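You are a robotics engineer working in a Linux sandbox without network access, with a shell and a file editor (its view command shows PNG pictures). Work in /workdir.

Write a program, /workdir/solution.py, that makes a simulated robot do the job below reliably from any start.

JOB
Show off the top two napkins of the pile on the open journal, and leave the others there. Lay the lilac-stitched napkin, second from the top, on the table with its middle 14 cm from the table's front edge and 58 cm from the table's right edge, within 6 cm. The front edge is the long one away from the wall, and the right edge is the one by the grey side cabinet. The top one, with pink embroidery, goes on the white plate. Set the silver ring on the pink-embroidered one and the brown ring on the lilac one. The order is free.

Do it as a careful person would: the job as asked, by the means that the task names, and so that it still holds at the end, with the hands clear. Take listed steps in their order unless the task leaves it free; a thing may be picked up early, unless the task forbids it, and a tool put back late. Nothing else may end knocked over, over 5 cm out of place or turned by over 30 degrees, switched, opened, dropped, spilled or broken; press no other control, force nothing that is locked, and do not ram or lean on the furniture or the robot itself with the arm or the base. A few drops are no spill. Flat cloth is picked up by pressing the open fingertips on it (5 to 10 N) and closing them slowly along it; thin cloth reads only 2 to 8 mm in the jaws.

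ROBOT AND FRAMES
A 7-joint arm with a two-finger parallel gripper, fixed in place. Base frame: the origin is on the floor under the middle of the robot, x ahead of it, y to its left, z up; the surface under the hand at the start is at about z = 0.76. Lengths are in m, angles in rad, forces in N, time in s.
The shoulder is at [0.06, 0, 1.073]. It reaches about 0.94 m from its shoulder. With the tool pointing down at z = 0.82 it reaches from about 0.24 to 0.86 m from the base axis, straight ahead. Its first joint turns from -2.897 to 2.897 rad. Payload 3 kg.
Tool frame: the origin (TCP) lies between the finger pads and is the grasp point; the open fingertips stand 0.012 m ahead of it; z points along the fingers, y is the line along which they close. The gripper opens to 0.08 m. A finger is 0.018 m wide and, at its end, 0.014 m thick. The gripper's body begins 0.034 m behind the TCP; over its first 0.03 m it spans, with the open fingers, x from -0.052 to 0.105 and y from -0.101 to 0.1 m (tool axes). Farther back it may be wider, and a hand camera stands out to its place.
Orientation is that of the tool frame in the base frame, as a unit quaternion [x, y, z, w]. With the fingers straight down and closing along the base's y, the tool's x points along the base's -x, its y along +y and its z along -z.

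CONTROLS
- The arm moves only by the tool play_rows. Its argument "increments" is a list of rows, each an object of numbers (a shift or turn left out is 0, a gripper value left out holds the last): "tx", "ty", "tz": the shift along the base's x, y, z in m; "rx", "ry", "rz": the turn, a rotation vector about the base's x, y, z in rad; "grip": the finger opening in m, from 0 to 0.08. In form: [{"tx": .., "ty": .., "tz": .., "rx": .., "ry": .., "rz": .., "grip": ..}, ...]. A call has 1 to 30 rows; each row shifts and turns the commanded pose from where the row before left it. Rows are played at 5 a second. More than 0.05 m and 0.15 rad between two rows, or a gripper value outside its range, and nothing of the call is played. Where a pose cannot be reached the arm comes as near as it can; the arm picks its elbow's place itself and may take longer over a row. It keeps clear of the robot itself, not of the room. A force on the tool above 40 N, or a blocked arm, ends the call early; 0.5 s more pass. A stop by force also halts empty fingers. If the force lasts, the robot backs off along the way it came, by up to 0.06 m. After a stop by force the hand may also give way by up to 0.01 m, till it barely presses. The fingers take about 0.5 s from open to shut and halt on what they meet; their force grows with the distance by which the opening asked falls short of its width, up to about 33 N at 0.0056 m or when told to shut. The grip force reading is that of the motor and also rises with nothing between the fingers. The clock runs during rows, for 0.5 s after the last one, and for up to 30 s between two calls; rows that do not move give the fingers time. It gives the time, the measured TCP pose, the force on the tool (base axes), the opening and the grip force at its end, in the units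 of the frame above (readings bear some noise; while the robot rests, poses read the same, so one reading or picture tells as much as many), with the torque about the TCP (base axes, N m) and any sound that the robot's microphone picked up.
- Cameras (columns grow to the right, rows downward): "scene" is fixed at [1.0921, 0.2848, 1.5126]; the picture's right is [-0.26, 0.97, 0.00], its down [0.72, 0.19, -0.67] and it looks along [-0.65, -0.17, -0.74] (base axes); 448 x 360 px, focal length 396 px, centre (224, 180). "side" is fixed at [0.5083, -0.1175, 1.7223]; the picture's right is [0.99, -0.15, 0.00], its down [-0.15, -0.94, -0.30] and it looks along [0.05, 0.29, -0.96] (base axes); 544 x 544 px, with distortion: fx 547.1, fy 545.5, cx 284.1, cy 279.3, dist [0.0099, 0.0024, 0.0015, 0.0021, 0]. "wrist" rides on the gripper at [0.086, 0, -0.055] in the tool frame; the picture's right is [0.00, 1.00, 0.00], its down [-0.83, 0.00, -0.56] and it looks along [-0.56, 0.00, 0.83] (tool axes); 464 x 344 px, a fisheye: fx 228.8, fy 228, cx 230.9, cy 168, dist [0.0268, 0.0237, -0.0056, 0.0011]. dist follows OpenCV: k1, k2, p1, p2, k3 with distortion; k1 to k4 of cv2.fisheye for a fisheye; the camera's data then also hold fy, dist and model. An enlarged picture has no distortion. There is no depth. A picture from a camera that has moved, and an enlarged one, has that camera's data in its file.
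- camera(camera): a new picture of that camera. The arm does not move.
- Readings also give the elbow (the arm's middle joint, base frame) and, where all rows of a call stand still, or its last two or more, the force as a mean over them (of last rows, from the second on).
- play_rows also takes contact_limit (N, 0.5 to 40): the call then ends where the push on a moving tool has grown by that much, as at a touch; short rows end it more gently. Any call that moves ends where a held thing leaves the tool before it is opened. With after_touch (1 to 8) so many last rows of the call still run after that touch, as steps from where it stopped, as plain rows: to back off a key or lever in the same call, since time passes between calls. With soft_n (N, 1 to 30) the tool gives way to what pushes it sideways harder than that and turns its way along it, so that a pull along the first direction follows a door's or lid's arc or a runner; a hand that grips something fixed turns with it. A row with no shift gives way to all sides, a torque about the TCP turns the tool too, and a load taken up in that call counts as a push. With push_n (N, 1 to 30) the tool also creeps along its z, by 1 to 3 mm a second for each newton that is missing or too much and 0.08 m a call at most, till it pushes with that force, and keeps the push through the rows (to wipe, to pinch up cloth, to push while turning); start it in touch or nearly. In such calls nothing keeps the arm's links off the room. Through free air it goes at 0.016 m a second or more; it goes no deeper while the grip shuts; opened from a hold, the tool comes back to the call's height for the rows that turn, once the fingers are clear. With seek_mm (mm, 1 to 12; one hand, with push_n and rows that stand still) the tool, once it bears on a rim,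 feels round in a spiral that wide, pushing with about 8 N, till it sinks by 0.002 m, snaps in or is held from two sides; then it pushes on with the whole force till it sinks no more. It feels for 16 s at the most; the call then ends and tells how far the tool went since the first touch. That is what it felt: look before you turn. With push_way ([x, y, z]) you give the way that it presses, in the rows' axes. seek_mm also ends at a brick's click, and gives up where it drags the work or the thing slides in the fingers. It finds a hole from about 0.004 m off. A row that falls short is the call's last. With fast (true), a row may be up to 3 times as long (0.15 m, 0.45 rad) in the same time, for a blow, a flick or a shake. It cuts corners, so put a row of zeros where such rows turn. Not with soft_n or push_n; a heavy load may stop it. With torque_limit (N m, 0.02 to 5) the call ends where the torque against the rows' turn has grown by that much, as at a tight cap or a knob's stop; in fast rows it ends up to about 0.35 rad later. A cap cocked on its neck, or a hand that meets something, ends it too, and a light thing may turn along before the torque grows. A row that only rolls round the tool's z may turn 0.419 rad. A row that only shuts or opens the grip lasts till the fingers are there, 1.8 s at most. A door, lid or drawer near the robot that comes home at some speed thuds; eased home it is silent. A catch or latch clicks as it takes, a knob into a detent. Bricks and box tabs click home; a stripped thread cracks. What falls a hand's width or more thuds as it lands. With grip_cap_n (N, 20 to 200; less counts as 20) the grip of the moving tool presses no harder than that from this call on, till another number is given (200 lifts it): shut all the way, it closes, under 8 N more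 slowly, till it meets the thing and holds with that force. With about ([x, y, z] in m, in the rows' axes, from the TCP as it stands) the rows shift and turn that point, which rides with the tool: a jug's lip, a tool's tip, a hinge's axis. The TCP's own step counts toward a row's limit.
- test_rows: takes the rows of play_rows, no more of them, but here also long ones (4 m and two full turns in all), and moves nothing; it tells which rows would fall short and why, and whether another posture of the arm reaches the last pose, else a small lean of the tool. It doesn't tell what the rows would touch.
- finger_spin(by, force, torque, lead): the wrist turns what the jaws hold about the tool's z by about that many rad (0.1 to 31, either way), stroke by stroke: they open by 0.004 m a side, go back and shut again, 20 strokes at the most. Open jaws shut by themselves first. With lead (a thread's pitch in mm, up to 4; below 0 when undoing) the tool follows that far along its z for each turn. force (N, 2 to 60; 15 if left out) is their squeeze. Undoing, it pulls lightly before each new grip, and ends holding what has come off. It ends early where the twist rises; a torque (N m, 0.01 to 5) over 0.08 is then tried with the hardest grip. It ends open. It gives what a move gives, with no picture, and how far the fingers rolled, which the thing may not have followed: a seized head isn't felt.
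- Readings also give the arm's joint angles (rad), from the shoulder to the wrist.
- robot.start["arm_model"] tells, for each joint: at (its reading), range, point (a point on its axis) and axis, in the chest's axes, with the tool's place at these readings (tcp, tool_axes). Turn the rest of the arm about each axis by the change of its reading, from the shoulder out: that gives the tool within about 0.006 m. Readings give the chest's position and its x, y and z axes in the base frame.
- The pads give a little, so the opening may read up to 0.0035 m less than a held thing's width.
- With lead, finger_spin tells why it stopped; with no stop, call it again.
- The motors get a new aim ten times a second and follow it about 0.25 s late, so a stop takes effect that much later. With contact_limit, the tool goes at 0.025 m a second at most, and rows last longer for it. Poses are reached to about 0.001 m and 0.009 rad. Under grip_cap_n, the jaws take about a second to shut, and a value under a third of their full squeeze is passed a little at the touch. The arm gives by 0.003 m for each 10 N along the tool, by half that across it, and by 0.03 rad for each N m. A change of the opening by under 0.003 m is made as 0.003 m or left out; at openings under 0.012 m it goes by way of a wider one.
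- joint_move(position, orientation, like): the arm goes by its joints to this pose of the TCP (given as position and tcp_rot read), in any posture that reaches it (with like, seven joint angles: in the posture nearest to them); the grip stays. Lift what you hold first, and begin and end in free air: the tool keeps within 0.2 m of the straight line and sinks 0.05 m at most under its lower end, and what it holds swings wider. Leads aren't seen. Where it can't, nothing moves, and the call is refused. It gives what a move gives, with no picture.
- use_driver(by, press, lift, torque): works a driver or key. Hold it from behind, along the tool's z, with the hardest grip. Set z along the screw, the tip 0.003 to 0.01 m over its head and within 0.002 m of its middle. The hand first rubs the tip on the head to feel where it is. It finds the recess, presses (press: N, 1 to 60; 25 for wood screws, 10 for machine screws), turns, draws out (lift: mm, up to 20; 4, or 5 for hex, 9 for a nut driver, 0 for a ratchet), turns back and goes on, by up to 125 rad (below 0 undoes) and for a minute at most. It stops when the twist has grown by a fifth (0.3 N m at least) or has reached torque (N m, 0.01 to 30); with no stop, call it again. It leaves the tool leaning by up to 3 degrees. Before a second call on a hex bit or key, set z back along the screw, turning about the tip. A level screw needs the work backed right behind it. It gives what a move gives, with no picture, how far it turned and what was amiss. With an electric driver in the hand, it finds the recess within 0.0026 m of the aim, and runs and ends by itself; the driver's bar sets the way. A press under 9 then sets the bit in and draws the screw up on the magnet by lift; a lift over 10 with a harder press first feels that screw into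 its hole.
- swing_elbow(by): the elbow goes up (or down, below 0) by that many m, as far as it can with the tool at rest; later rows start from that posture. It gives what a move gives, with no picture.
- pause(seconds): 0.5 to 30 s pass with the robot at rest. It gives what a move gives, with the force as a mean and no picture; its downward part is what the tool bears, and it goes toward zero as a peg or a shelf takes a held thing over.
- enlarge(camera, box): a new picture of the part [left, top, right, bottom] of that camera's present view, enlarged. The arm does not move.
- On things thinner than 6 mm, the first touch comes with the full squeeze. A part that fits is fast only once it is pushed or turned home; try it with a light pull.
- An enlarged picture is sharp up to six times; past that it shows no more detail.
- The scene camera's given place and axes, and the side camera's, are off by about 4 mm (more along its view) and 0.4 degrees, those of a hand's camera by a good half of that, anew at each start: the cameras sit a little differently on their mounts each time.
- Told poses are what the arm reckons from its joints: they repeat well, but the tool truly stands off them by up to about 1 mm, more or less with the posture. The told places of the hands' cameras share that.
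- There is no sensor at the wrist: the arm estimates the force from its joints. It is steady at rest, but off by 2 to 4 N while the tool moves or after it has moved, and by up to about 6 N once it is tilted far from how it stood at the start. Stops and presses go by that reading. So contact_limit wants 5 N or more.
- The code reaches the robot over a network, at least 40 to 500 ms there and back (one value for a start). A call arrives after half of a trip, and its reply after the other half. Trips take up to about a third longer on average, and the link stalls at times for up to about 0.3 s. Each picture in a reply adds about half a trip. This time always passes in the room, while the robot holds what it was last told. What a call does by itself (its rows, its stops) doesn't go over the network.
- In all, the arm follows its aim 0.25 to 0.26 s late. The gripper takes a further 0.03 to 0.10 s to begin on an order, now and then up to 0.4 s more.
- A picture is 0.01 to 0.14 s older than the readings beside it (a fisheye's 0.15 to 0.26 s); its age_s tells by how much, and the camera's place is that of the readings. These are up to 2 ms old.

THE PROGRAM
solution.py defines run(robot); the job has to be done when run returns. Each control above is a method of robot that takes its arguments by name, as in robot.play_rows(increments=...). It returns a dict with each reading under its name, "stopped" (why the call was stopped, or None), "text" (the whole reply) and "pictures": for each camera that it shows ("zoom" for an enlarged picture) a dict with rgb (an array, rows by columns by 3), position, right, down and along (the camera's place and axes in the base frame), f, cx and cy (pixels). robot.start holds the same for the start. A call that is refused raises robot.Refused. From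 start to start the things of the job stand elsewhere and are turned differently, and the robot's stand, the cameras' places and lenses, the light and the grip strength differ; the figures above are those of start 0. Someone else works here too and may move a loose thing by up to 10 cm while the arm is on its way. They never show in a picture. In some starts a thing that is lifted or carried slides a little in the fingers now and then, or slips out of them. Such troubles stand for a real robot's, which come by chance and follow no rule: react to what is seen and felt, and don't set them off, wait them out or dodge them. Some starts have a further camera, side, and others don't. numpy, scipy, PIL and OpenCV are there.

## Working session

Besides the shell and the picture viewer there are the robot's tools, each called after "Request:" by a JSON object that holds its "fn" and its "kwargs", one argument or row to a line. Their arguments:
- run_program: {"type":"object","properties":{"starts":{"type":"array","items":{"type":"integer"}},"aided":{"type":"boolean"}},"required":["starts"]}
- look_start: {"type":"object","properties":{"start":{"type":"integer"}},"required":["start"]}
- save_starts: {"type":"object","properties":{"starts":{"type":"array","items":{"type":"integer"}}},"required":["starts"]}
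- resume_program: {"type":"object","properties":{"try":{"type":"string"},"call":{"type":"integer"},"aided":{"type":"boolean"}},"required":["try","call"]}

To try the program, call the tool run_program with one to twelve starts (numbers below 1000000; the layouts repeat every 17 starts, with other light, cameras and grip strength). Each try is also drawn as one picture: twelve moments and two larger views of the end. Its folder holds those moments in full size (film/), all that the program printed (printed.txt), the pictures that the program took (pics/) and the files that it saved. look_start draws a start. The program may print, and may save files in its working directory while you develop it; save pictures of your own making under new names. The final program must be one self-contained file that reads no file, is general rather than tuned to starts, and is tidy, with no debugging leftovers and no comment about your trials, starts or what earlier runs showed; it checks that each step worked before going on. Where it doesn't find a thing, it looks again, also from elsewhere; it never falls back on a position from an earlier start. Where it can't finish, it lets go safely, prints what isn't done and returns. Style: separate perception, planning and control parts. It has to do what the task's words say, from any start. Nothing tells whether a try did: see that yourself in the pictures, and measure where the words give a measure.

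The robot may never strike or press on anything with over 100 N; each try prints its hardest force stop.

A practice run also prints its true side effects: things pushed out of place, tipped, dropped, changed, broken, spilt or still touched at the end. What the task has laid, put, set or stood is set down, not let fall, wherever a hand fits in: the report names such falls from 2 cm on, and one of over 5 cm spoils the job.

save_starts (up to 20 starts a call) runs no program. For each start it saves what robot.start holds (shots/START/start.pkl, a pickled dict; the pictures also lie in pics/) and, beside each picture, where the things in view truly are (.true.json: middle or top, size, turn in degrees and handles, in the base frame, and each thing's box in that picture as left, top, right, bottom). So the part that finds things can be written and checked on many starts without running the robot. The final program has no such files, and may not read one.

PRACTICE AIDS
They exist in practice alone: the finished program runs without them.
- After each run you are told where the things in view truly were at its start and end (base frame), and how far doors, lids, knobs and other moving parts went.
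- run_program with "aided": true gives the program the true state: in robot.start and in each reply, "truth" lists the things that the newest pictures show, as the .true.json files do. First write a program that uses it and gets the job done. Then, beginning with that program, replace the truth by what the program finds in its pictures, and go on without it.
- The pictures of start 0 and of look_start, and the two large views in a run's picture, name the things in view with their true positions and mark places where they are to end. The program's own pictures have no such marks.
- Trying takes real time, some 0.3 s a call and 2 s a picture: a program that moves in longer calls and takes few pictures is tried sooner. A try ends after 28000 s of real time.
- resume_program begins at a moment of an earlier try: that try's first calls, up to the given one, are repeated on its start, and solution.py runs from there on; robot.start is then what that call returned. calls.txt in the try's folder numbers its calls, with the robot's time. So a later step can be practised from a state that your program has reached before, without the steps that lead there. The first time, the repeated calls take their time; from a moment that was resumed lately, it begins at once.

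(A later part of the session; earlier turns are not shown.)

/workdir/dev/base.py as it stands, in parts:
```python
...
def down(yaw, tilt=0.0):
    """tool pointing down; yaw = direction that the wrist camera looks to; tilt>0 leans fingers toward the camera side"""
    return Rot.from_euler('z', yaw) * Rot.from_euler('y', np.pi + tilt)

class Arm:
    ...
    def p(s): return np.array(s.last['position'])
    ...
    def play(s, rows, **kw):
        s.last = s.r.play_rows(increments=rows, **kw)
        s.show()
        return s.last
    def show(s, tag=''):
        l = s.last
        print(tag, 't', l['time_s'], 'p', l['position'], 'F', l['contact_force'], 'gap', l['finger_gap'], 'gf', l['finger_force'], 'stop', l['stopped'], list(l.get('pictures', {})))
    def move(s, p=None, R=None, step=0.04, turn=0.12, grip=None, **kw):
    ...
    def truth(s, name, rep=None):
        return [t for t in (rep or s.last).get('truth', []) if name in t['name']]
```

Request:
{"fn": "run_program", "kwargs": {
  "starts": [0],
  "aided": true
}}

```text
start 0: the program ran to its end; ended at 6 s after 10 calls; force stops 0; side effects: none; picture: runs/002_start0/film.png
truly, at the start (base frame, m): pink stitched napkin middle [0.807, 0.101, 0.791], its own corners [[0.72, 0.101, 0.783], [0.723, 0.096, 0.785], [0.726, 0.099, 0.786], [0.724, 0.102, 0.786]], 27% lying open; white plate middle [0.489, -0.034, 0.768], turned 40.0 degrees; lilac stitched napkin middle [0.834, 0.123, 0.79], its own corners [[0.842, 0.209, 0.789], [0.837, 0.207, 0.79], [0.84, 0.204, 0.791], [0.842, 0.205, 0.791]], 27% lying open; table front strip top [0.495, 0.58, 0.76], turned -90.0 degrees; napkin ring middle [0.501, 0.206, 0.774], turned 124.0 degrees; napkin ring middle [0.4, 0.208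, 0.774], turned 78.0 degrees
truly, at the end (base frame, m): pink stitched napkin middle [0.807, 0.101, 0.791], its own corners [[0.72, 0.101, 0.783], [0.723, 0.096, 0.785], [0.726, 0.099, 0.786], [0.724, 0.102, 0.786]], 27% lying open; white plate middle [0.489, -0.034, 0.768], turned 40.0 degrees; lilac stitched napkin middle [0.834, 0.123, 0.79], its own corners [[0.842, 0.209, 0.789], [0.837, 0.207, 0.79], [0.84, 0.204, 0.791], [0.842, 0.205, 0.791]], 27% lying open; table front strip top [0.495, 0.58, 0.76], turned -90.0 degrees; napkin ring middle [0.501, 0.206, 0.774], turned 124.0 degrees; napkin ring middle [0.4, 0.208, 0.774], turned 78.0 degrees; right clip lever middle [0.714, 0.02, 0.788], turned to -1.3 degrees (shut -29.0, open 20.0); binder clip middle [0.702, 0.011, 0.78], turned -52.0 degrees; yellow stitched napkin middle [0.865, 0.082, 0.788], its own corners [[0.833, 0.001, 0.783], [0.838, 0.002, 0.785], [0.836, 0.006, 0.786], [0.834, 0.006, 0.786]], 27% lying open; art journal middle [0.869, 0.116, 0.775], turned -90.0 degrees; stained plastic board middle [0.877, 0.079, 0.767], turned -90.0 degrees; green stitched napkin middle [0.879, 0.16, 0.786], its own corners [[0.904, 0.243, 0.783], [0.898, 0.241, 0.785], [0.901, 0.238, 0.786], [0.904, 0.238, 0.786]], 27% lying open; blue stitched napkin middle [0.916, 0.093, 0.785], its own corners [[1.0, 0.068, 0.783], [0.998, 0.074, 0.785], [0.994, 0.071, 0.786], [0.995, 0.069, 0.786]], 27% lying open; glass work board middle [0.916, 0.201, 0.764], turned -90.0 degrees; napkin box lid middle [0.85, 0.343, 0.808], turned to -0.0 degrees (shut 0.0, open 150.0); journal cover middle [0.87, 0.325, 0.776], turned to -0.0 degrees (shut 180.0, open 0.0)
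truly, parts that move: right clip lever turns from -29 (shut) to 20 (open) degrees: -1.3 at the start, -1.3 to -1.3 on the way, -1.3 at the end; napkin box lid turns from 0 (shut) to 150 (open) degrees: -0 at the start, -0 to -0 on the way, -0 at the end; journal cover turns from 180 (shut) to 0 (open) degrees: -0 at the start, -0 to -0 on the way, -0 at the end
[{'name': 'pink stitched napkin', 'centre': [0.807, 0.101, 0.791], 'corners': [[0.894, 0.103, 0.8], [0.807, 0.188, 0.79], [0.72, 0.101, 0.783], [0.81, 0.016, 0.79]], 'top_z': 0.803, 'own_corners': [[0.72, 0.101, 0.783], [0.723, 0.096, 0.785], [0.726, 0.099, 0.786], [0.724, 0.102, 0.786]], 'lies_open': 0.27}, {'name': 'white plate', 'centre': [0.489, -0.034, 0.768], 'size': [0.193, 0.193, 0.017], 'yaw': 40.0, 'tilt': 0, 'foot_top_z': [0.76, 0.777]}, {'name': 'lilac stitched napkin', 'centre': [0.834, 0.123, 0.79], 'corners': [[0.92, 0.115, 0.793], [0.842, 0.209, 0.789], [0.749, 0.127, 0.785], [0.829, 0.035, 0.787]], 'top_z': 0.799, 'own_corners': [[0.842, 0.209, 0.789], [0.837, 0.207, 0.79], [0.84, 0.204, 0.791], [0.842, 0.205, 0.791]], 'lies_open': 0.27}, {'name': 'table front strip', 'top': [0.495, 0.58, 0.76], 'size': [1.44, 0.25], 'yaw': -90.0}, {'name': 'napkin ring', 'centre': [0.501, 0.206, 0.774], 'size': [0.046, 0.046, 0.028], 'yaw': 124.0, 'tilt': 0, 'foot_top_z': [0.76, 0.788]}, {'name': 'napkin ring', 'centre': [0.4, 0.208, 0.774], 'size': [0.046, 0.046, 0.028], 'yaw': 78.0, 'tilt': 0, 'foot_top_z': [0.76, 0.788]}]
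 t 2.8 p [0.7566, 0.1016, 1.0001] F [-0.7, 1.7, 0.4] gap 0.0799 gf 0.1 stop None []
time_s: 2.8
position: [0.7566, 0.1016, 1.0001]
tcp_rot: [0.0, 1.0, 0.001, -0.002]
contact_force: [-0.7, 1.7, 0.4]
torque: [-0.04, -0.03, -0.19]
finger_gap: 0.0799
finger_force: 0.1
joint angles: [0.328, 0.56, -0.234, 1.471, 0.138, 1.131, 0.068]
elbow: [0.289, 0.0581, 1.2981]
joints allow a turn about the tool's z of: [2.269, -4.014]
chest position: [-0.0001, 0.0001, 1.0728]
chest axes: [[1.0, -0.0001, 0.0001], [0.0001, 1.0, 0.0], [-0.0001, 0.0, 1.0]]
dict_keys(['stopped', 'text', 'time_s', 'position', 'tcp_rot', 'contact_force', 'torque', 'finger_gap', 'finger_force', 'joint angles', 'elbow', "joints allow a turn about the tool's z of", 'chest position', 'chest axes', 'truth', 'pictures'])
taken
dict_keys(['stopped', 'text', 'taken', 'truth', 'pictures'])
2.59 times; it has an f, cx and cy of its own
{'position': array([0.6713, 0.1019, 1.0541]), 'right': array([1.7e-03, 1.0e+00, 1.0e-04]), 'down': array([ 0.8273, -0.0013,  0.5618]), 'along': array([ 0.5618, -0.0009, -0.8273]), 'f': 593.6, 'cx': 234.6, 'cy': 345.6, 'age_s': 0.21} (464, 464, 3)
 t 4.2 p [0.7869, 0.1013, 0.8997] F [0.8, 1.2, -0.1] gap 0.0799 gf 0.2 stop None []
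 t 5.6 p [0.6864, 0.1005, 0.84] F [1.3, 0.7, 0.6] gap 0.0799 gf 0.1 stop None []
```

```bash
cd /workdir; ls -R runs/002_start0 | head -60; cat runs/002_start0/calls.txt | cut -c1-200; python3 -c "
from PIL import Image; import glob
fs=sorted(glob.glob('runs/002_start0/pics/*.png'))[3:]
print(fs)
M=Image.new('RGB',(1632,1640))
for j,f in enumerate(fs):
    M.paste(Image.open(f),((j%3)*544,(j//3)*544))
M.save('pics/t.png')"
```

```text
runs/002_start0:
calls.txt
film
film.png
pics
printed.txt
solution.py

runs/002_start0/film:
00_0s.png
01_0s.png
02_0s.png
03_6s.png
04_6s.png
05_6s.png
06_6s.png
07_6s.png
08_6s.png
09_6s.png
10_6s.png
11_6s.png

runs/002_start0/pics:
000_scene.json
000_scene.png
000_side.json
000_side.png
000_wrist.json
000_wrist.png
002_wrist.json
002_wrist.png
003_zoom.json
003_zoom.png
005_wrist.json
005_wrist.png
006_zoom.json
006_zoom.png
009_zoom.json
009_zoom.png
010_zoom.json
010_zoom.png
011_zoom.json
011_zoom.png
1 2.8 s play_rows
2 2.9 s camera
3 3.0 s enlarge
4 4.2 s play_rows
5 4.3 s camera
6 4.4 s enlarge
7 5.6 s play_rows
8 5.7 s enlarge
9 5.8 s enlarge
10 5.9 s enlarge
['runs/002_start0/pics/002_wrist.png', 'runs/002_start0/pics/003_zoom.png', 'runs/002_start0/pics/005_wrist.png', 'runs/002_start0/pics/006_zoom.png', 'runs/002_start0/pics/009_zoom.png', 'runs/002_start0/pics/010_zoom.png', 'runs/002_start0/pics/011_zoom.png']
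```

View /workdir/pics/t.png

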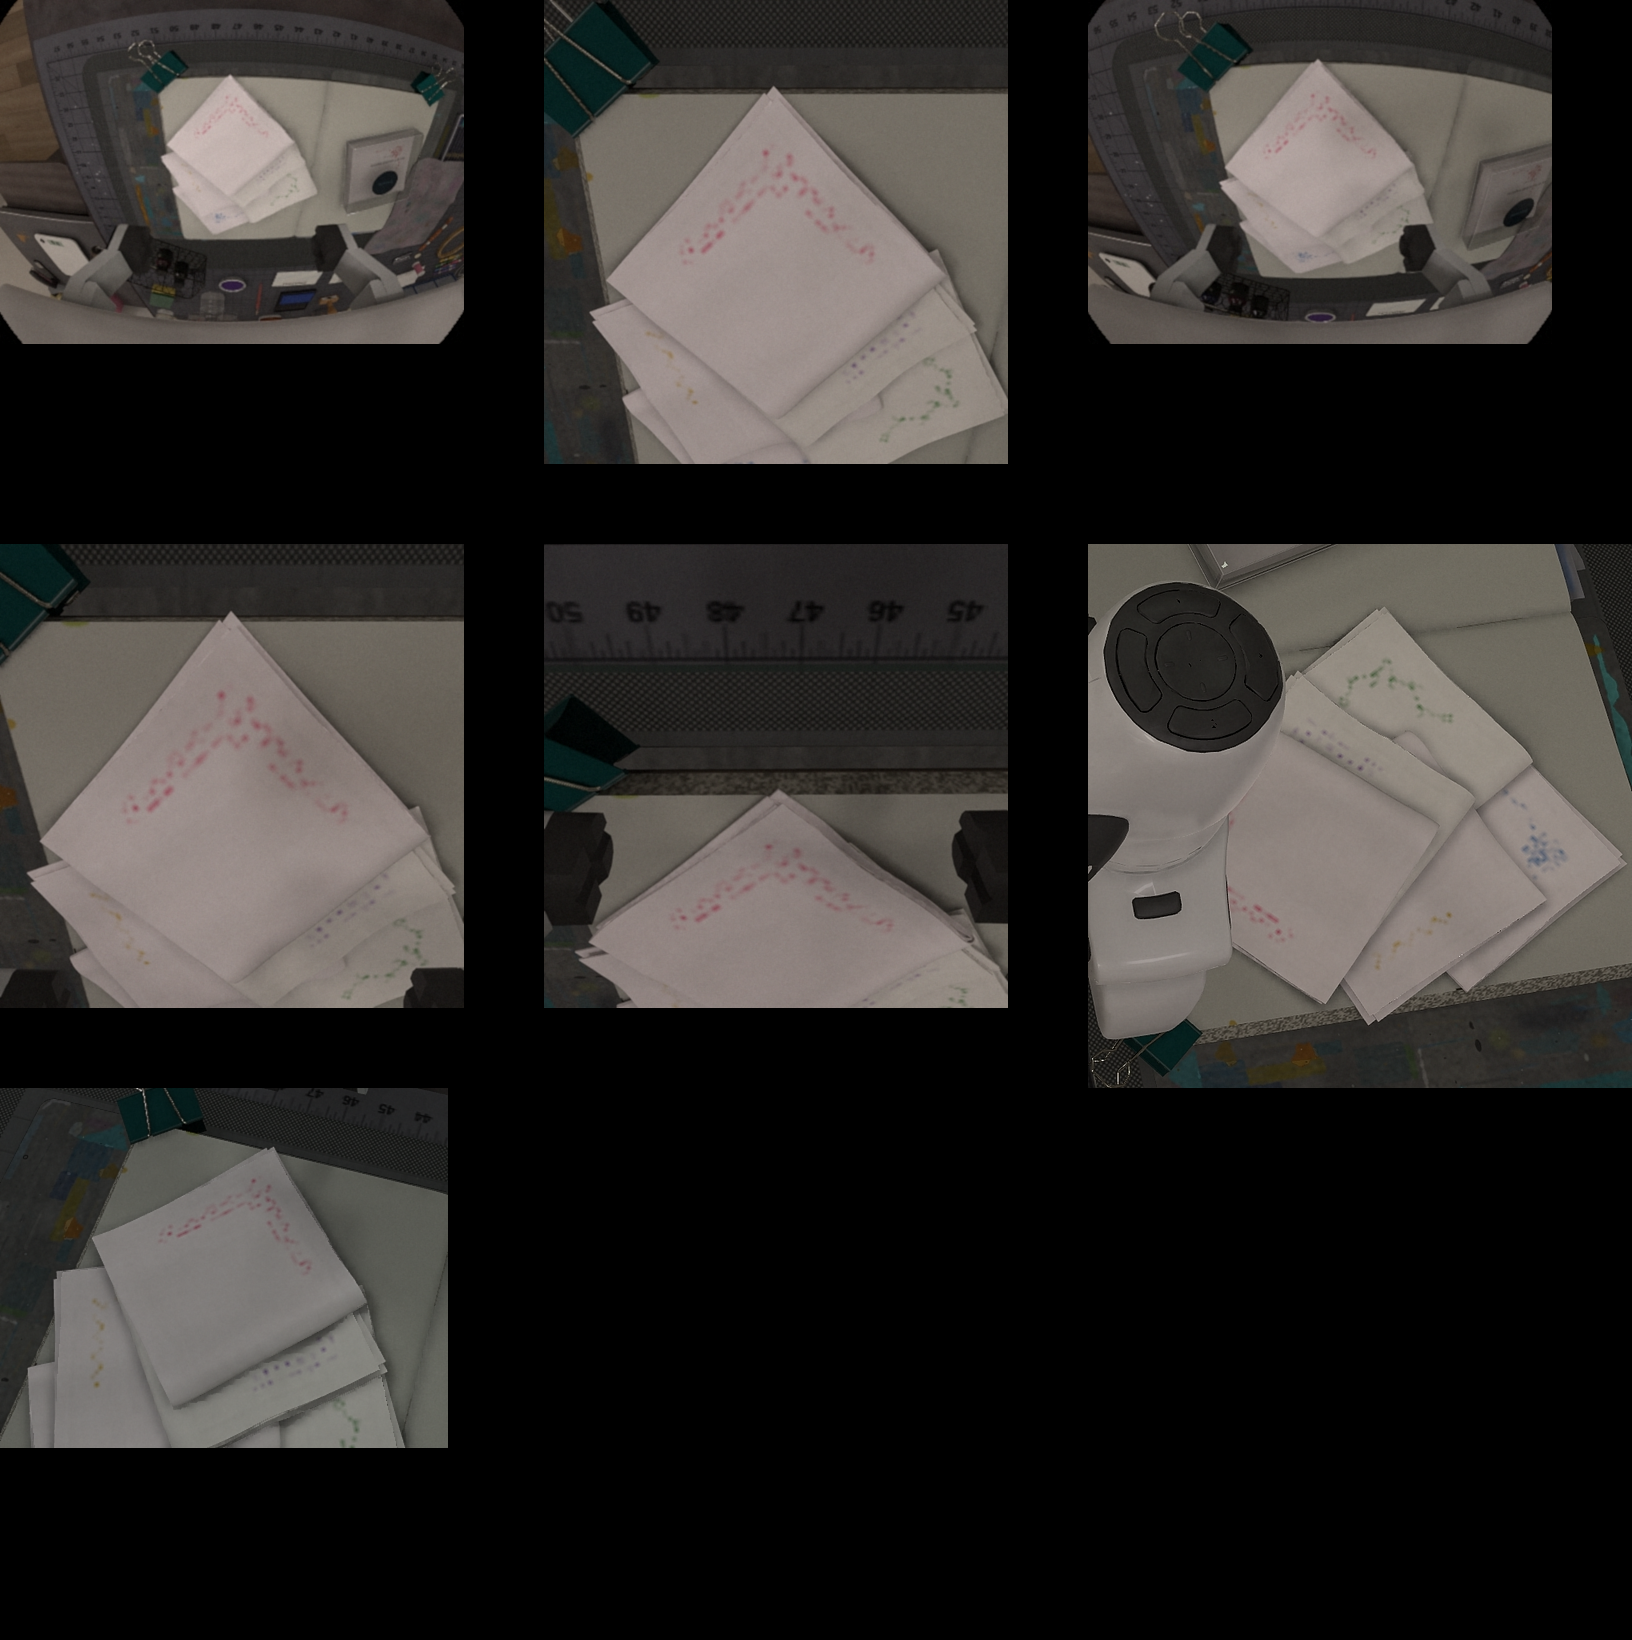

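```bash
cd /workdir; cat >> dev/base.py <<'EOF'

def project(pic, P):
    P = np.atleast_2d(P) - pic['position']
    x, y, z = P @ pic['right'], P @ pic['down'], P @ pic['along']
    if pic.get('model') == 'fisheye':
        r = np.hypot(x, y) + 1e-12; th = np.arctan2(r, z); k = pic['dist']
        d = th * (1 + k[0]*th**2 + k[1]*th**4 + k[2]*th**6 + k[3]*th**8)
        x, y = x / r * d, y / r * d
    else:
        x, y = x / z, y / z
        if 'dist' in pic:
            k1, k2, p1, p2, k3 = pic['dist']; r2 = x*x + y*y; g = 1 + k1*r2 + k2*r2**2 + k3*r2**3
            x, y = x*g + 2*p1*x*y + p2*(r2 + 2*x*x), y*g + p1*(r2 + 2*y*y) + 2*p2*x*y
    return np.c_[pic['cx'] + pic['f'] * x, pic['cy'] + pic.get('fy', pic['f']) * y]

def zoom(robot, cam, P, half, pic=None):
    pic = pic or (robot.start['pictures'][cam] if cam != 'wrist' else robot.camera(camera='wrist')['pictures']['wrist'])
    u, v = project(pic, P)[0]; h, w = pic['rgb'].shape[:2]
    hp = half * pic['f'] / np.linalg.norm(np.array(P) - pic['position'])
    box = [int(max(0, u - hp)), int(max(0, v - hp)), int(min(w, u + hp)), int(min(h, v + hp))]
    r = robot.enlarge(camera=cam, box=box)
    for t in r.get('truth', []):
        if 'corners' in t: print('   ', t['name'][:5], t['centre'], 'top', t['top_z'], 'open', t['lies_open'], 'corners', t.get('corners'), 'own', t['own_corners'])
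    return r
EOF
cat > dev/sheet.py <<'EOF'
import sys, glob
from PIL import Image, ImageDraw
# usage: sheet.py run [pattern] [cols] [size]
run=sorted(glob.glob(f'/workdir/runs/{sys.argv[1]}*'))
pat=sys.argv[2] if len(sys.argv)>2 else 'pics/*zoom.png'
cols=int(sys.argv[3]) if len(sys.argv)>3 else 3
S=int(sys.argv[4]) if len(sys.argv)>4 else 400
fs=[f for r in run for f in sorted(glob.glob(r+'/'+pat))]
if len(sys.argv)>5: fs=eval('fs['+sys.argv[5]+']')
M=Image.new('RGB',(S*cols,S*((len(fs)+cols-1)//cols)))
for j,f in enumerate(fs):
    im=Image.open(f).convert('RGB'); k=S/max(im.size); im=im.resize((int(im.size[0]*k),int(im.size[1]*k)),Image.LANCZOS)
    ImageDraw.Draw(im).text((3,3),f.split('/')[3][:3]+' '+f.split('/')[-1],fill=(255,255,0))
    M.paste(im,((j%cols)*S,(j//cols)*S))
M.save('/workdir/pics/t.png'); print(len(fs))
EOF
cat > dev/e2.py <<'EOF'
def run(robot):
    a = Arm(robot)
    c = np.array(a.truth('pink')[0]['centre'])
    G = 0.05
    a.move([c[0], c[1], 0.90], down(0), grip=G)
    a.move([c[0], c[1], 0.825], down(0))
    a.move([c[0], c[1], 0.785], down(0), step=0.004, contact_limit=5)
    print(a.last['text'])
    a.play([{}]*5, push_n=7)
    print(a.last['text'])
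    zoom(robot, 'wrist', a.p, 0.08)
    a.play([{'grip': float(g)} for g in np.linspace(G, 0, 14)[1:]] + [{}]*3, push_n=7)
    print(a.last['text'])
    zoom(robot, 'wrist', a.p, 0.08)
    a.move(a.p + [0, 0, 0.03], step=0.005)
    zoom(robot, 'wrist', a.p, 0.08)
    zoom(robot, 'scene', a.p, 0.13)
    a.move(a.p + [0, 0, 0.08], step=0.01)
    zoom(robot, 'wrist', a.p, 0.1)
    zoom(robot, 'scene', a.p, 0.15)
    a.move([0.489, -0.034, a.p[2]], step=0.02)
    zoom(robot, 'scene', a.p - [0,0,.03], 0.12)
    a.move([0.489, -0.034, 0.80], step=0.02)
    a.move([0.489, -0.034, 0.77], step=0.004, contact_limit=5)
    zoom(robot, 'scene', a.p, 0.12)
    a.play([{'grip': float(g)} for g in np.linspace(0, G, 10)[1:]])
    a.move(a.p + [0, 0, 0.12], step=0.02)
    zoom(robot, 'wrist', [0.489, -0.034, 0.77], 0.11)
    zoom(robot, 'side', c, 0.15)
EOF
cat dev/base.py dev/e2.py > solution.py
```

```text
(no output)
```

Request:
{"fn": "run_program", "kwargs": {
  "starts": [0],
  "aided": true
}}

```text
start 0: the program ran to its end; ended at 31 s after 27 calls; force stops 0; side effects: none; picture: runs/003_start0/film.png
truly, at the start (base frame, m): pink stitched napkin middle [0.807, 0.101, 0.791], its own corners [[0.72, 0.101, 0.783], [0.723, 0.096, 0.785], [0.726, 0.099, 0.786], [0.724, 0.102, 0.786]], 27% lying open; white plate middle [0.489, -0.034, 0.768], turned 40.0 degrees; lilac stitched napkin middle [0.834, 0.123, 0.79], its own corners [[0.842, 0.209, 0.789], [0.837, 0.207, 0.79], [0.84, 0.204, 0.791], [0.842, 0.205, 0.791]], 27% lying open; table front strip top [0.495, 0.58, 0.76], turned -90.0 degrees; napkin ring middle [0.501, 0.206, 0.774], turned 124.0 degrees; napkin ring middle [0.4, 0.208, 0.774], turned 78.0 degrees
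truly, at the end (base frame, m): pink stitched napkin middle [0.484, -0.036, 0.772], its own corners [[0.405, -0.042, 0.774], [0.409, -0.052, 0.774], [0.411, -0.046, 0.774], [0.413, -0.035, 0.772]], 23% lying open; white plate middle [0.489, -0.034, 0.768], turned 40.0 degrees; lilac stitched napkin middle [0.834, 0.122, 0.79], its own corners [[0.839, 0.207, 0.789], [0.835, 0.205, 0.79], [0.838, 0.201, 0.791], [0.84, 0.202, 0.791]], 26% lying open; table front strip top [0.495, 0.58, 0.76], turned -90.0 degrees; napkin ring middle [0.501, 0.206, 0.774], turned 124.0 degrees; napkin ring middle [0.4, 0.208, 0.774], turned 78.0 degrees; right clip lever middle [0.714, 0.02, 0.788], turned to -1.3 degrees (shut -29.0, open 20.0); binder clip middle [0.702, 0.011, 0.78], turned -52.0 degrees; yellow stitched napkin middle [0.864, 0.083, 0.788], its own corners [[0.829, 0.005, 0.783], [0.834, 0.005, 0.785], [0.832, 0.009, 0.786], [0.83, 0.009, 0.786]], 26% lying open; stained plastic board middle [0.877, 0.079, 0.767], turned -90.0 degrees; art journal middle [0.869, 0.116, 0.775], turned -90.0 degrees
truly, parts that move: right clip lever turns from -29 (shut) to 20 (open) degrees: -1.3 at the start, -1.3 to -1.3 on the way, -1.3 at the end; napkin box lid turns from 0 (shut) to 150 (open) degrees: -0 at the start, -0 to -0 on the way, -0 at the end; journal cover turns from 180 (shut) to 0 (open) degrees: -0 at the start, -0 to -0 on the way, -0 at the end
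839, 0.207, 0.789], [0.835, 0.205, 0.79], [0.838, 0.201, 0.791], [0.84, 0.202, 0.791]]
    yello [0.864, 0.083, 0.788] top 0.796 open 0.26 corners [[0.944, 0.052, 0.792], [0.896, 0.163, 0.787], [0.786, 0.116, 0.783], [0.829, 0.005, 0.783]] own [[0.829, 0.005, 0.783], [0.834, 0.005, 0.785], [0.832, 0.009, 0.786], [0.83, 0.009, 0.786]]
    green [0.878, 0.159, 0.786] top 0.794 open 0.27 corners [[0.961, 0.134, 0.788], [0.903, 0.243, 0.783], [0.795, 0.18, 0.787], [0.854, 0.075, 0.786]] own [[0.903, 0.243, 0.783], [0.898, 0.241, 0.785], [0.9, 0.238, 0.786], [0.903, 0.238, 0.786]]
    blue  [0.916, 0.093, 0.785] top 0.789 open 0.27 corners [[1.0, 0.068, 0.783], [0.938, 0.177, 0.786], [0.832, 0.117, 0.783], [0.891, 0.011, 0.784]] own [[1.0, 0.068, 0.783], [0.998, 0.074, 0.785], [0.994, 0.071, 0.786], [0.995, 0.069, 0.786]]
 t 28.7 p [0.4888, -0.0338, 0.782] F [0.3, 1.7, 0.2] gap 0.0498 gf 0.0 stop None []
 t 30.5 p [0.4883, -0.0342, 0.9019] F [-0.4, 2.1, -1.1] gap 0.0498 gf 0.0 stop None []
    pink  [0.484, -0.036, 0.772] top 0.787 open 0.23 corners [[0.569, -0.036, 0.772], [0.477, 0.043, 0.772], [0.405, -0.042, 0.774], [0.472, -0.107, 0.771]] own [[0.405, -0.042, 0.774], [0.409, -0.052, 0.774], [0.411, -0.046, 0.774], [0.413, -0.035, 0.772]]
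    lilac [0.834, 0.122, 0.79] top 0.8 open 0.26 corners [[0.92, 0.114, 0.793], [0.839, 0.207, 0.789], [0.748, 0.123, 0.79], [0.825, 0.038, 0.788]] own [[0.839, 0.207, 0.789], [0.835, 0.205, 0.79], [0.838, 0.201, 0.791], [0.84, 0.202, 0.791]]
    yello [0.864, 0.083, 0.788] top 0.796 open 0.26 corners [[0.944, 0.052, 0.792], [0.896, 0.163, 0.787], [0.786, 0.116, 0.783], [0.829, 0.005, 0.783]] own [[0.829, 0.005, 0.783], [0.834, 0.005, 0.785], [0.832, 0.009, 0.786], [0.83, 0.009, 0.786]]
    pink  [0.484, -0.036, 0.772] top 0.787 open 0.23 corners [[0.569, -0.036, 0.772], [0.477, 0.043, 0.772], [0.405, -0.042, 0.774], [0.472, -0.107, 0.771]] own [[0.405, -0.042, 0.774], [0.409, -0.052, 0.774], [0.411, -0.046, 0.774], [0.413, -0.035, 0.772]]
    lilac [0.834, 0.122, 0.79] top 0.8 open 0.26 corners [[0.92, 0.114, 0.793], [0.839, 0.207, 0.789], [0.748, 0.123, 0.79], [0.825, 0.038, 0.788]] own [[0.839, 0.207, 0.789], [0.835, 0.205, 0.79], [0.838, 0.201, 0.791], [0.84, 0.202, 0.791]]
    yello [0.864, 0.083, 0.788] top 0.796 open 0.26 corners [[0.944, 0.052, 0.792], [0.896, 0.163, 0.787], [0.786, 0.116, 0.783], [0.829, 0.005, 0.783]] own [[0.829, 0.005, 0.783], [0.834, 0.005, 0.785], [0.832, 0.009, 0.786], [0.83, 0.009, 0.786]]
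```

```bash
cd /workdir; ls runs; python3 dev/sheet.py 003 'pics/*zoom.png' 4 380
```

```text
002_start0
003_start0
10
```

View /workdir/pics/t.png

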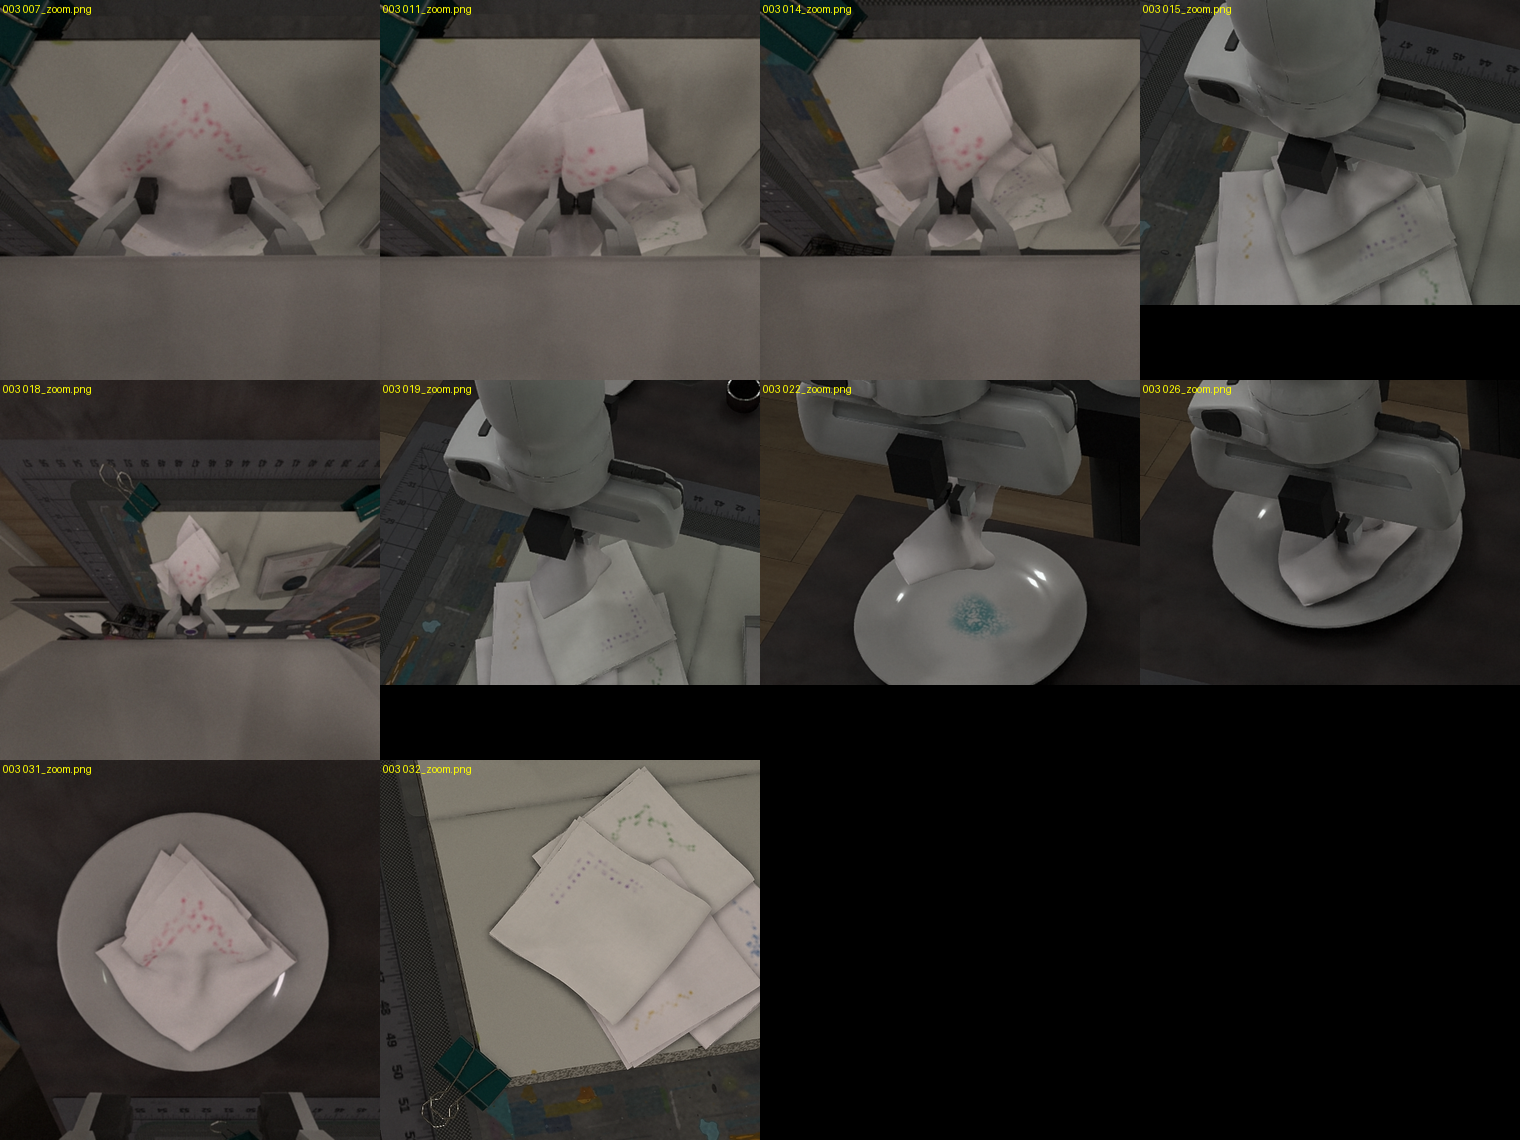

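```bash
cd /workdir; grep -v -E "^    (yello|green|blue)|chest|elbow|joint" runs/003_start0/printed.txt | cut -c1-210
```

```text
 t 3.2 p [0.8067, 0.1007, 0.8996] F [0.9, 1.7, 0.3] gap 0.0502 gf 0.1 stop None []
 t 4.3 p [0.8069, 0.1016, 0.8251] F [0.6, 1.5, -1.1] gap 0.0502 gf 0.1 stop None []
 t 6.6 p [0.8066, 0.101, 0.8019] F [1.0, 1.5, 1.3] gap 0.0502 gf 0.0 stop stopped in row 9: the force on the tool changed by as much as was asked; the commanded pose now lies on the row's line, as far along as 
time_s: 6.6
position: [0.8066, 0.101, 0.8019]
tcp_rot: [0.0, 1.0, 0.0, 0.003]
contact_force: [1.0, 1.5, 1.3]
torque: [-0.16, 0.24, -0.06]
finger_gap: 0.0502
finger_force: 0.0
stopped in row 9: the force on the tool changed by as much as was asked; the commanded pose now lies on the row's line, as far along as the tool got
 t 8.2 p [0.807, 0.1011, 0.8015] F [-1.8, 0.7, 6.8] gap 0.0502 gf 0.1 stop None []
time_s: 8.2
position: [0.807, 0.1011, 0.8015]
tcp_rot: [0.001, 1.0, -0.001, 0.003]
contact_force: [-1.8, 0.7, 6.8]
mean force: [-1.18, 0.89, 5.81]
torque: [-0.11, 0.31, -0.07]
finger_gap: 0.0502
finger_force: 0.1
    pink  [0.807, 0.101, 0.79] top 0.804 open 0.26 corners [[0.894, 0.103, 0.801], [0.807, 0.187, 0.791], [0.721, 0.101, 0.783], [0.81, 0.016, 0.793]] own [[0.721, 0.101, 0.783], [0.723, 0.097, 0.785], [0.726, 
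    lilac [0.834, 0.123, 0.79] top 0.799 open 0.27 corners [[0.92, 0.115, 0.793], [0.841, 0.209, 0.789], [0.749, 0.127, 0.786], [0.829, 0.035, 0.788]] own [[0.841, 0.209, 0.789], [0.837, 0.207, 0.79], [0.84, 0.
 t 12.8 p [0.8077, 0.1005, 0.8014] F [0.8, 2.5, 7.1] gap 0.003 gf 33.0 stop None []
time_s: 12.8
position: [0.8077, 0.1005, 0.8014]
tcp_rot: [0.0, 1.0, -0.001, 0.005]
contact_force: [0.8, 2.5, 7.1]
mean force: [0.24, 1.67, 7.04]
torque: [-0.35, 0.06, -0.05]
finger_gap: 0.003
finger_force: 33.0
    pink  [0.807, 0.101, 0.795] top 0.82 open 0.2 corners [[0.885, 0.093, 0.819], [0.804, 0.168, 0.797], [0.723, 0.107, 0.792], [0.812, 0.031, 0.791]] own [[0.723, 0.107, 0.792], [0.731, 0.11, 0.796], [0.733, 0
    lilac [0.834, 0.122, 0.79] top 0.801 open 0.25 corners [[0.919, 0.114, 0.793], [0.839, 0.206, 0.789], [0.75, 0.122, 0.787], [0.825, 0.041, 0.789]] own [[0.839, 0.206, 0.789], [0.835, 0.203, 0.79], [0.838, 0
 t 15.0 p [0.8063, 0.1004, 0.827] F [0.3, 0.6, -0.7] gap 0.003 gf 33.2 stop None []
    pink  [0.806, 0.102, 0.808] top 0.832 open 0.18 corners [[0.89, 0.098, 0.823], [0.799, 0.163, 0.79], [0.722, 0.112, 0.808], [0.808, 0.04, 0.788]] own [[0.722, 0.112, 0.808], [0.727, 0.11, 0.811], [0.73, 0.1
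    lilac [0.834, 0.122, 0.79] top 0.8 open 0.26 corners [[0.92, 0.114, 0.793], [0.839, 0.207, 0.789], [0.748, 0.123, 0.788], [0.825, 0.039, 0.788]] own [[0.839, 0.207, 0.789], [0.835, 0.204, 0.79], [0.838, 0.2
    pink  [0.806, 0.102, 0.808] top 0.832 open 0.18 corners [[0.89, 0.098, 0.823], [0.799, 0.163, 0.79], [0.722, 0.112, 0.808], [0.808, 0.04, 0.788]] own [[0.722, 0.112, 0.808], [0.727, 0.11, 0.811], [0.73, 0.1
    lilac [0.834, 0.122, 0.79] top 0.8 open 0.26 corners [[0.92, 0.114, 0.793], [0.839, 0.207, 0.789], [0.748, 0.123, 0.788], [0.825, 0.039, 0.788]] own [[0.839, 0.207, 0.789], [0.835, 0.204, 0.79], [0.838, 0.2
 t 17.6 p [0.8064, 0.1005, 0.9072] F [-0.3, 0.1, -0.3] gap 0.003 gf 32.7 stop None []
    pink  [0.807, 0.102, 0.881] top 0.911 open 0.13 corners [[0.884, 0.095, 0.897], [0.884, 0.107, 0.895], [0.731, 0.109, 0.892], [0.724, 0.1, 0.879]] own [[0.724, 0.1, 0.879], [0.728, 0.102, 0.883], [0.731, 0.
    lilac [0.834, 0.122, 0.79] top 0.8 open 0.26 corners [[0.92, 0.114, 0.793], [0.839, 0.207, 0.789], [0.748, 0.123, 0.79], [0.825, 0.038, 0.788]] own [[0.839, 0.207, 0.789], [0.835, 0.205, 0.79], [0.838, 0.20
    pink  [0.807, 0.102, 0.881] top 0.911 open 0.13 corners [[0.884, 0.096, 0.897], [0.884, 0.108, 0.895], [0.731, 0.11, 0.892], [0.724, 0.101, 0.879]] own [[0.724, 0.101, 0.879], [0.728, 0.102, 0.884], [0.731,
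    lilac [0.834, 0.122, 0.79] top 0.8 open 0.26 corners [[0.92, 0.114, 0.793], [0.839, 0.207, 0.789], [0.748, 0.123, 0.79], [0.825, 0.038, 0.788]] own [[0.839, 0.207, 0.789], [0.835, 0.205, 0.79], [0.838, 0.20
 t 22.1 p [0.4895, -0.0343, 0.9071] F [-0.3, 1.7, -1.1] gap 0.003 gf 33.2 stop None []
    pink  [0.49, -0.034, 0.882] top 0.911 open 0.13 corners [[0.568, -0.041, 0.897], [0.568, -0.029, 0.894], [0.415, -0.025, 0.892], [0.407, -0.034, 0.879]] own [[0.407, -0.034, 0.879], [0.412, -0.032, 0.884], 
    lilac [0.834, 0.122, 0.79] top 0.8 open 0.26 corners [[0.92, 0.114, 0.793], [0.839, 0.207, 0.789], [0.748, 0.123, 0.79], [0.825, 0.038, 0.788]] own [[0.839, 0.207, 0.789], [0.835, 0.205, 0.79], [0.838, 0.20
 t 24.0 p [0.4891, -0.0351, 0.7998] F [-0.4, 0.3, -0.1] gap 0.003 gf 33.2 stop None []
 t 26.0 p [0.4893, -0.0339, 0.7823] F [0.2, 1.3, 2.4] gap 0.003 gf 33.0 stop stopped in row 7: the force on the tool changed by as much as was asked; the commanded pose now lies on the row's line, as far along 
    pink  [0.487, -0.033, 0.773] top 0.797 open 0.18 corners [[0.57, -0.033, 0.773], [0.465, 0.023, 0.774], [0.411, -0.034, 0.772], [0.472, -0.08, 0.772]] own [[0.411, -0.034, 0.772], [0.418, -0.04, 0.771], [0.
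    lilac [0.834, 0.122, 0.79] top 0.8 open 0.26 corners [[0.92, 0.114, 0.793], [0.839, 0.207, 0.789], [0.748, 0.123, 0.79], [0.825, 0.038, 0.788]] own [[0.839, 0.207, 0.789], [0.835, 0.205, 0.79], [0.838, 0.20
 t 28.7 p [0.4888, -0.0338, 0.782] F [0.3, 1.7, 0.2] gap 0.0498 gf 0.0 stop None []
 t 30.5 p [0.4883, -0.0342, 0.9019] F [-0.4, 2.1, -1.1] gap 0.0498 gf 0.0 stop None []
    pink  [0.484, -0.036, 0.772] top 0.787 open 0.23 corners [[0.569, -0.036, 0.772], [0.477, 0.043, 0.772], [0.405, -0.042, 0.774], [0.472, -0.107, 0.771]] own [[0.405, -0.042, 0.774], [0.409, -0.052, 0.774], 
    lilac [0.834, 0.122, 0.79] top 0.8 open 0.26 corners [[0.92, 0.114, 0.793], [0.839, 0.207, 0.789], [0.748, 0.123, 0.79], [0.825, 0.038, 0.788]] own [[0.839, 0.207, 0.789], [0.835, 0.205, 0.79], [0.838, 0.20
    pink  [0.484, -0.036, 0.772] top 0.787 open 0.23 corners [[0.569, -0.036, 0.772], [0.477, 0.043, 0.772], [0.405, -0.042, 0.774], [0.472, -0.107, 0.771]] own [[0.405, -0.042, 0.774], [0.409, -0.052, 0.774], 
    lilac [0.834, 0.122, 0.79] top 0.8 open 0.26 corners [[0.92, 0.114, 0.793], [0.839, 0.207, 0.789], [0.748, 0.123, 0.79], [0.825, 0.038, 0.788]] own [[0.839, 0.207, 0.789], [0.835, 0.205, 0.79], [0.838, 0.20
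```

```bash
cd /workdir; cat > dev/e3.py <<'EOF'
STARTS = {(0.5355,0.031):1,(0.3745,0.3724):2,(0.4306,0.2845):3,(0.4795,-0.0794):4,(0.4715,-0.1126):5,(0.223,0.3152):6,(0.5002,0.2475):7,(0.2748,0.418):9,(0.2459,0.3425):10,(0.3793,0.4114):11,(0.3696,0.2905):0}
VAR = {1:(0.03,0,7,5), 2:(0.03,45,7,5), 3:(0.04,0,6,0), 4:(0.04,45,6,5), 11:(0.022,0,7,0), 0:(0.03,90,7,5)}
def wrap(a, p): return (a + p/2) % p - p/2
def brief(r, names=('pink','lilac','yellow','ring')):
    for t in r.get('truth', []):
        if any(n in t['name'] for n in names):
            print('   #', t['name'][:6], t['centre'], t.get('top_z'), t.get('lies_open'), t.get('tilt'))
def snap(robot, P, half):
    pic = robot.camera(camera='wrist')['pictures']['wrist']
    u, v = project(pic, P)[0]; h, w = pic['rgb'].shape[:2]
    hp = half * pic['f'] / np.linalg.norm(np.array(P) - pic['position'])
    r = robot.enlarge(camera='wrist', box=[int(max(0, u - hp)), int(max(0, v - hp)), int(min(w, u + hp)), int(min(h, v + hp))])
    brief(r); return r
def run(robot):
    a = Arm(robot); a.show = lambda tag='': None
    p0 = robot.start['position']
    k = min(STARTS, key=lambda q: np.hypot(q[0]-p0[0], q[1]-p0[1]))
    G, ang, F, Fr = VAR[STARTS[k]]
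    print('variant', G, ang, F, Fr)
    T = robot.start['truth']
    get = lambda n: [t for t in T if n in t['name']]
    rings = [np.array(t['centre']) for t in get('ring')]
    plate = np.array(get('plate')[0]['centre'])
    goal = np.array(get('strip')[0]['top']) - [0, 0.2, 0]
    if np.linalg.norm(goal - rings[1]) < 0.13: goal[1] = rings[1][1] + 0.16
    def napkin(name, to):
        t = get(name)[0]; c = np.array(t['centre']); d = np.array(t['own_corners'][0]) - c
        yaw = wrap(np.arctan2(d[1], d[0]) + np.radians(ang), np.pi)
        a.move([c[0], c[1], 0.86], down(yaw), grip=G, step=0.048, turn=0.14)
        a.move([c[0], c[1], 0.815], down(yaw))
        a.move([c[0], c[1], 0.785], down(yaw), step=0.004, contact_limit=5)
        a.play([{}]*3 + [{'grip': float(g)} for g in np.linspace(G, 0, 9)[1:]] + [{}]*2, push_n=F)
        Arm.show(a, 'pinched')
        a.move(a.p + [0, 0, 0.09], step=0.015)
        Arm.show(a, 'lifted')
        snap(robot, a.p, 0.08)
        a.move([to[0], to[1], a.p[2]], step=0.04)
        a.move([to[0], to[1], 0.795], step=0.015)
        a.move([to[0], to[1], 0.76], step=0.004, contact_limit=5)
        Arm.show(a, 'down')
        kw = dict(push_n=Fr) if Fr else {}
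        a.play([{}] + [{'grip': float(g)} for g in np.linspace(0, G+0.006, 7)[1:]], **kw)
        Arm.show(a, 'open')
        a.move(a.p + [0, 0, 0.12], step=0.02)
        r = snap(robot, [to[0], to[1], 0.77], 0.11)
        return np.array(a.truth(name, r)[0]['centre'])
    def ring(c, to):
        a.move([c[0], c[1], 0.86], down(0), grip=0.08, step=0.048, turn=0.14)
        snap(robot, c, 0.05)
        a.move([c[0], c[1], 0.778], step=0.02)
        a.play([{'grip': 0.0}]); Arm.show(a, 'ring')
        a.move(a.p + [0, 0, 0.05], step=0.02)
        snap(robot, a.p, 0.06)
        a.move([to[0], to[1], a.p[2]], step=0.04)
        a.move([to[0], to[1], 0.77], step=0.004, contact_limit=5); Arm.show(a, 'ring down')
        a.play([{'grip': 0.052}, {'grip': 0.06}, {'grip': 0.07}])
        a.move(a.p + [0, 0, 0.10], step=0.02)
        snap(robot, to, 0.1)
    c = napkin('pink', plate)
    ring(rings[0], c)
    c = napkin('lilac', goal)
    ring(rings[1], c)
EOF
cat dev/base.py dev/e3.py > solution.py
```

```text
(no output)
```

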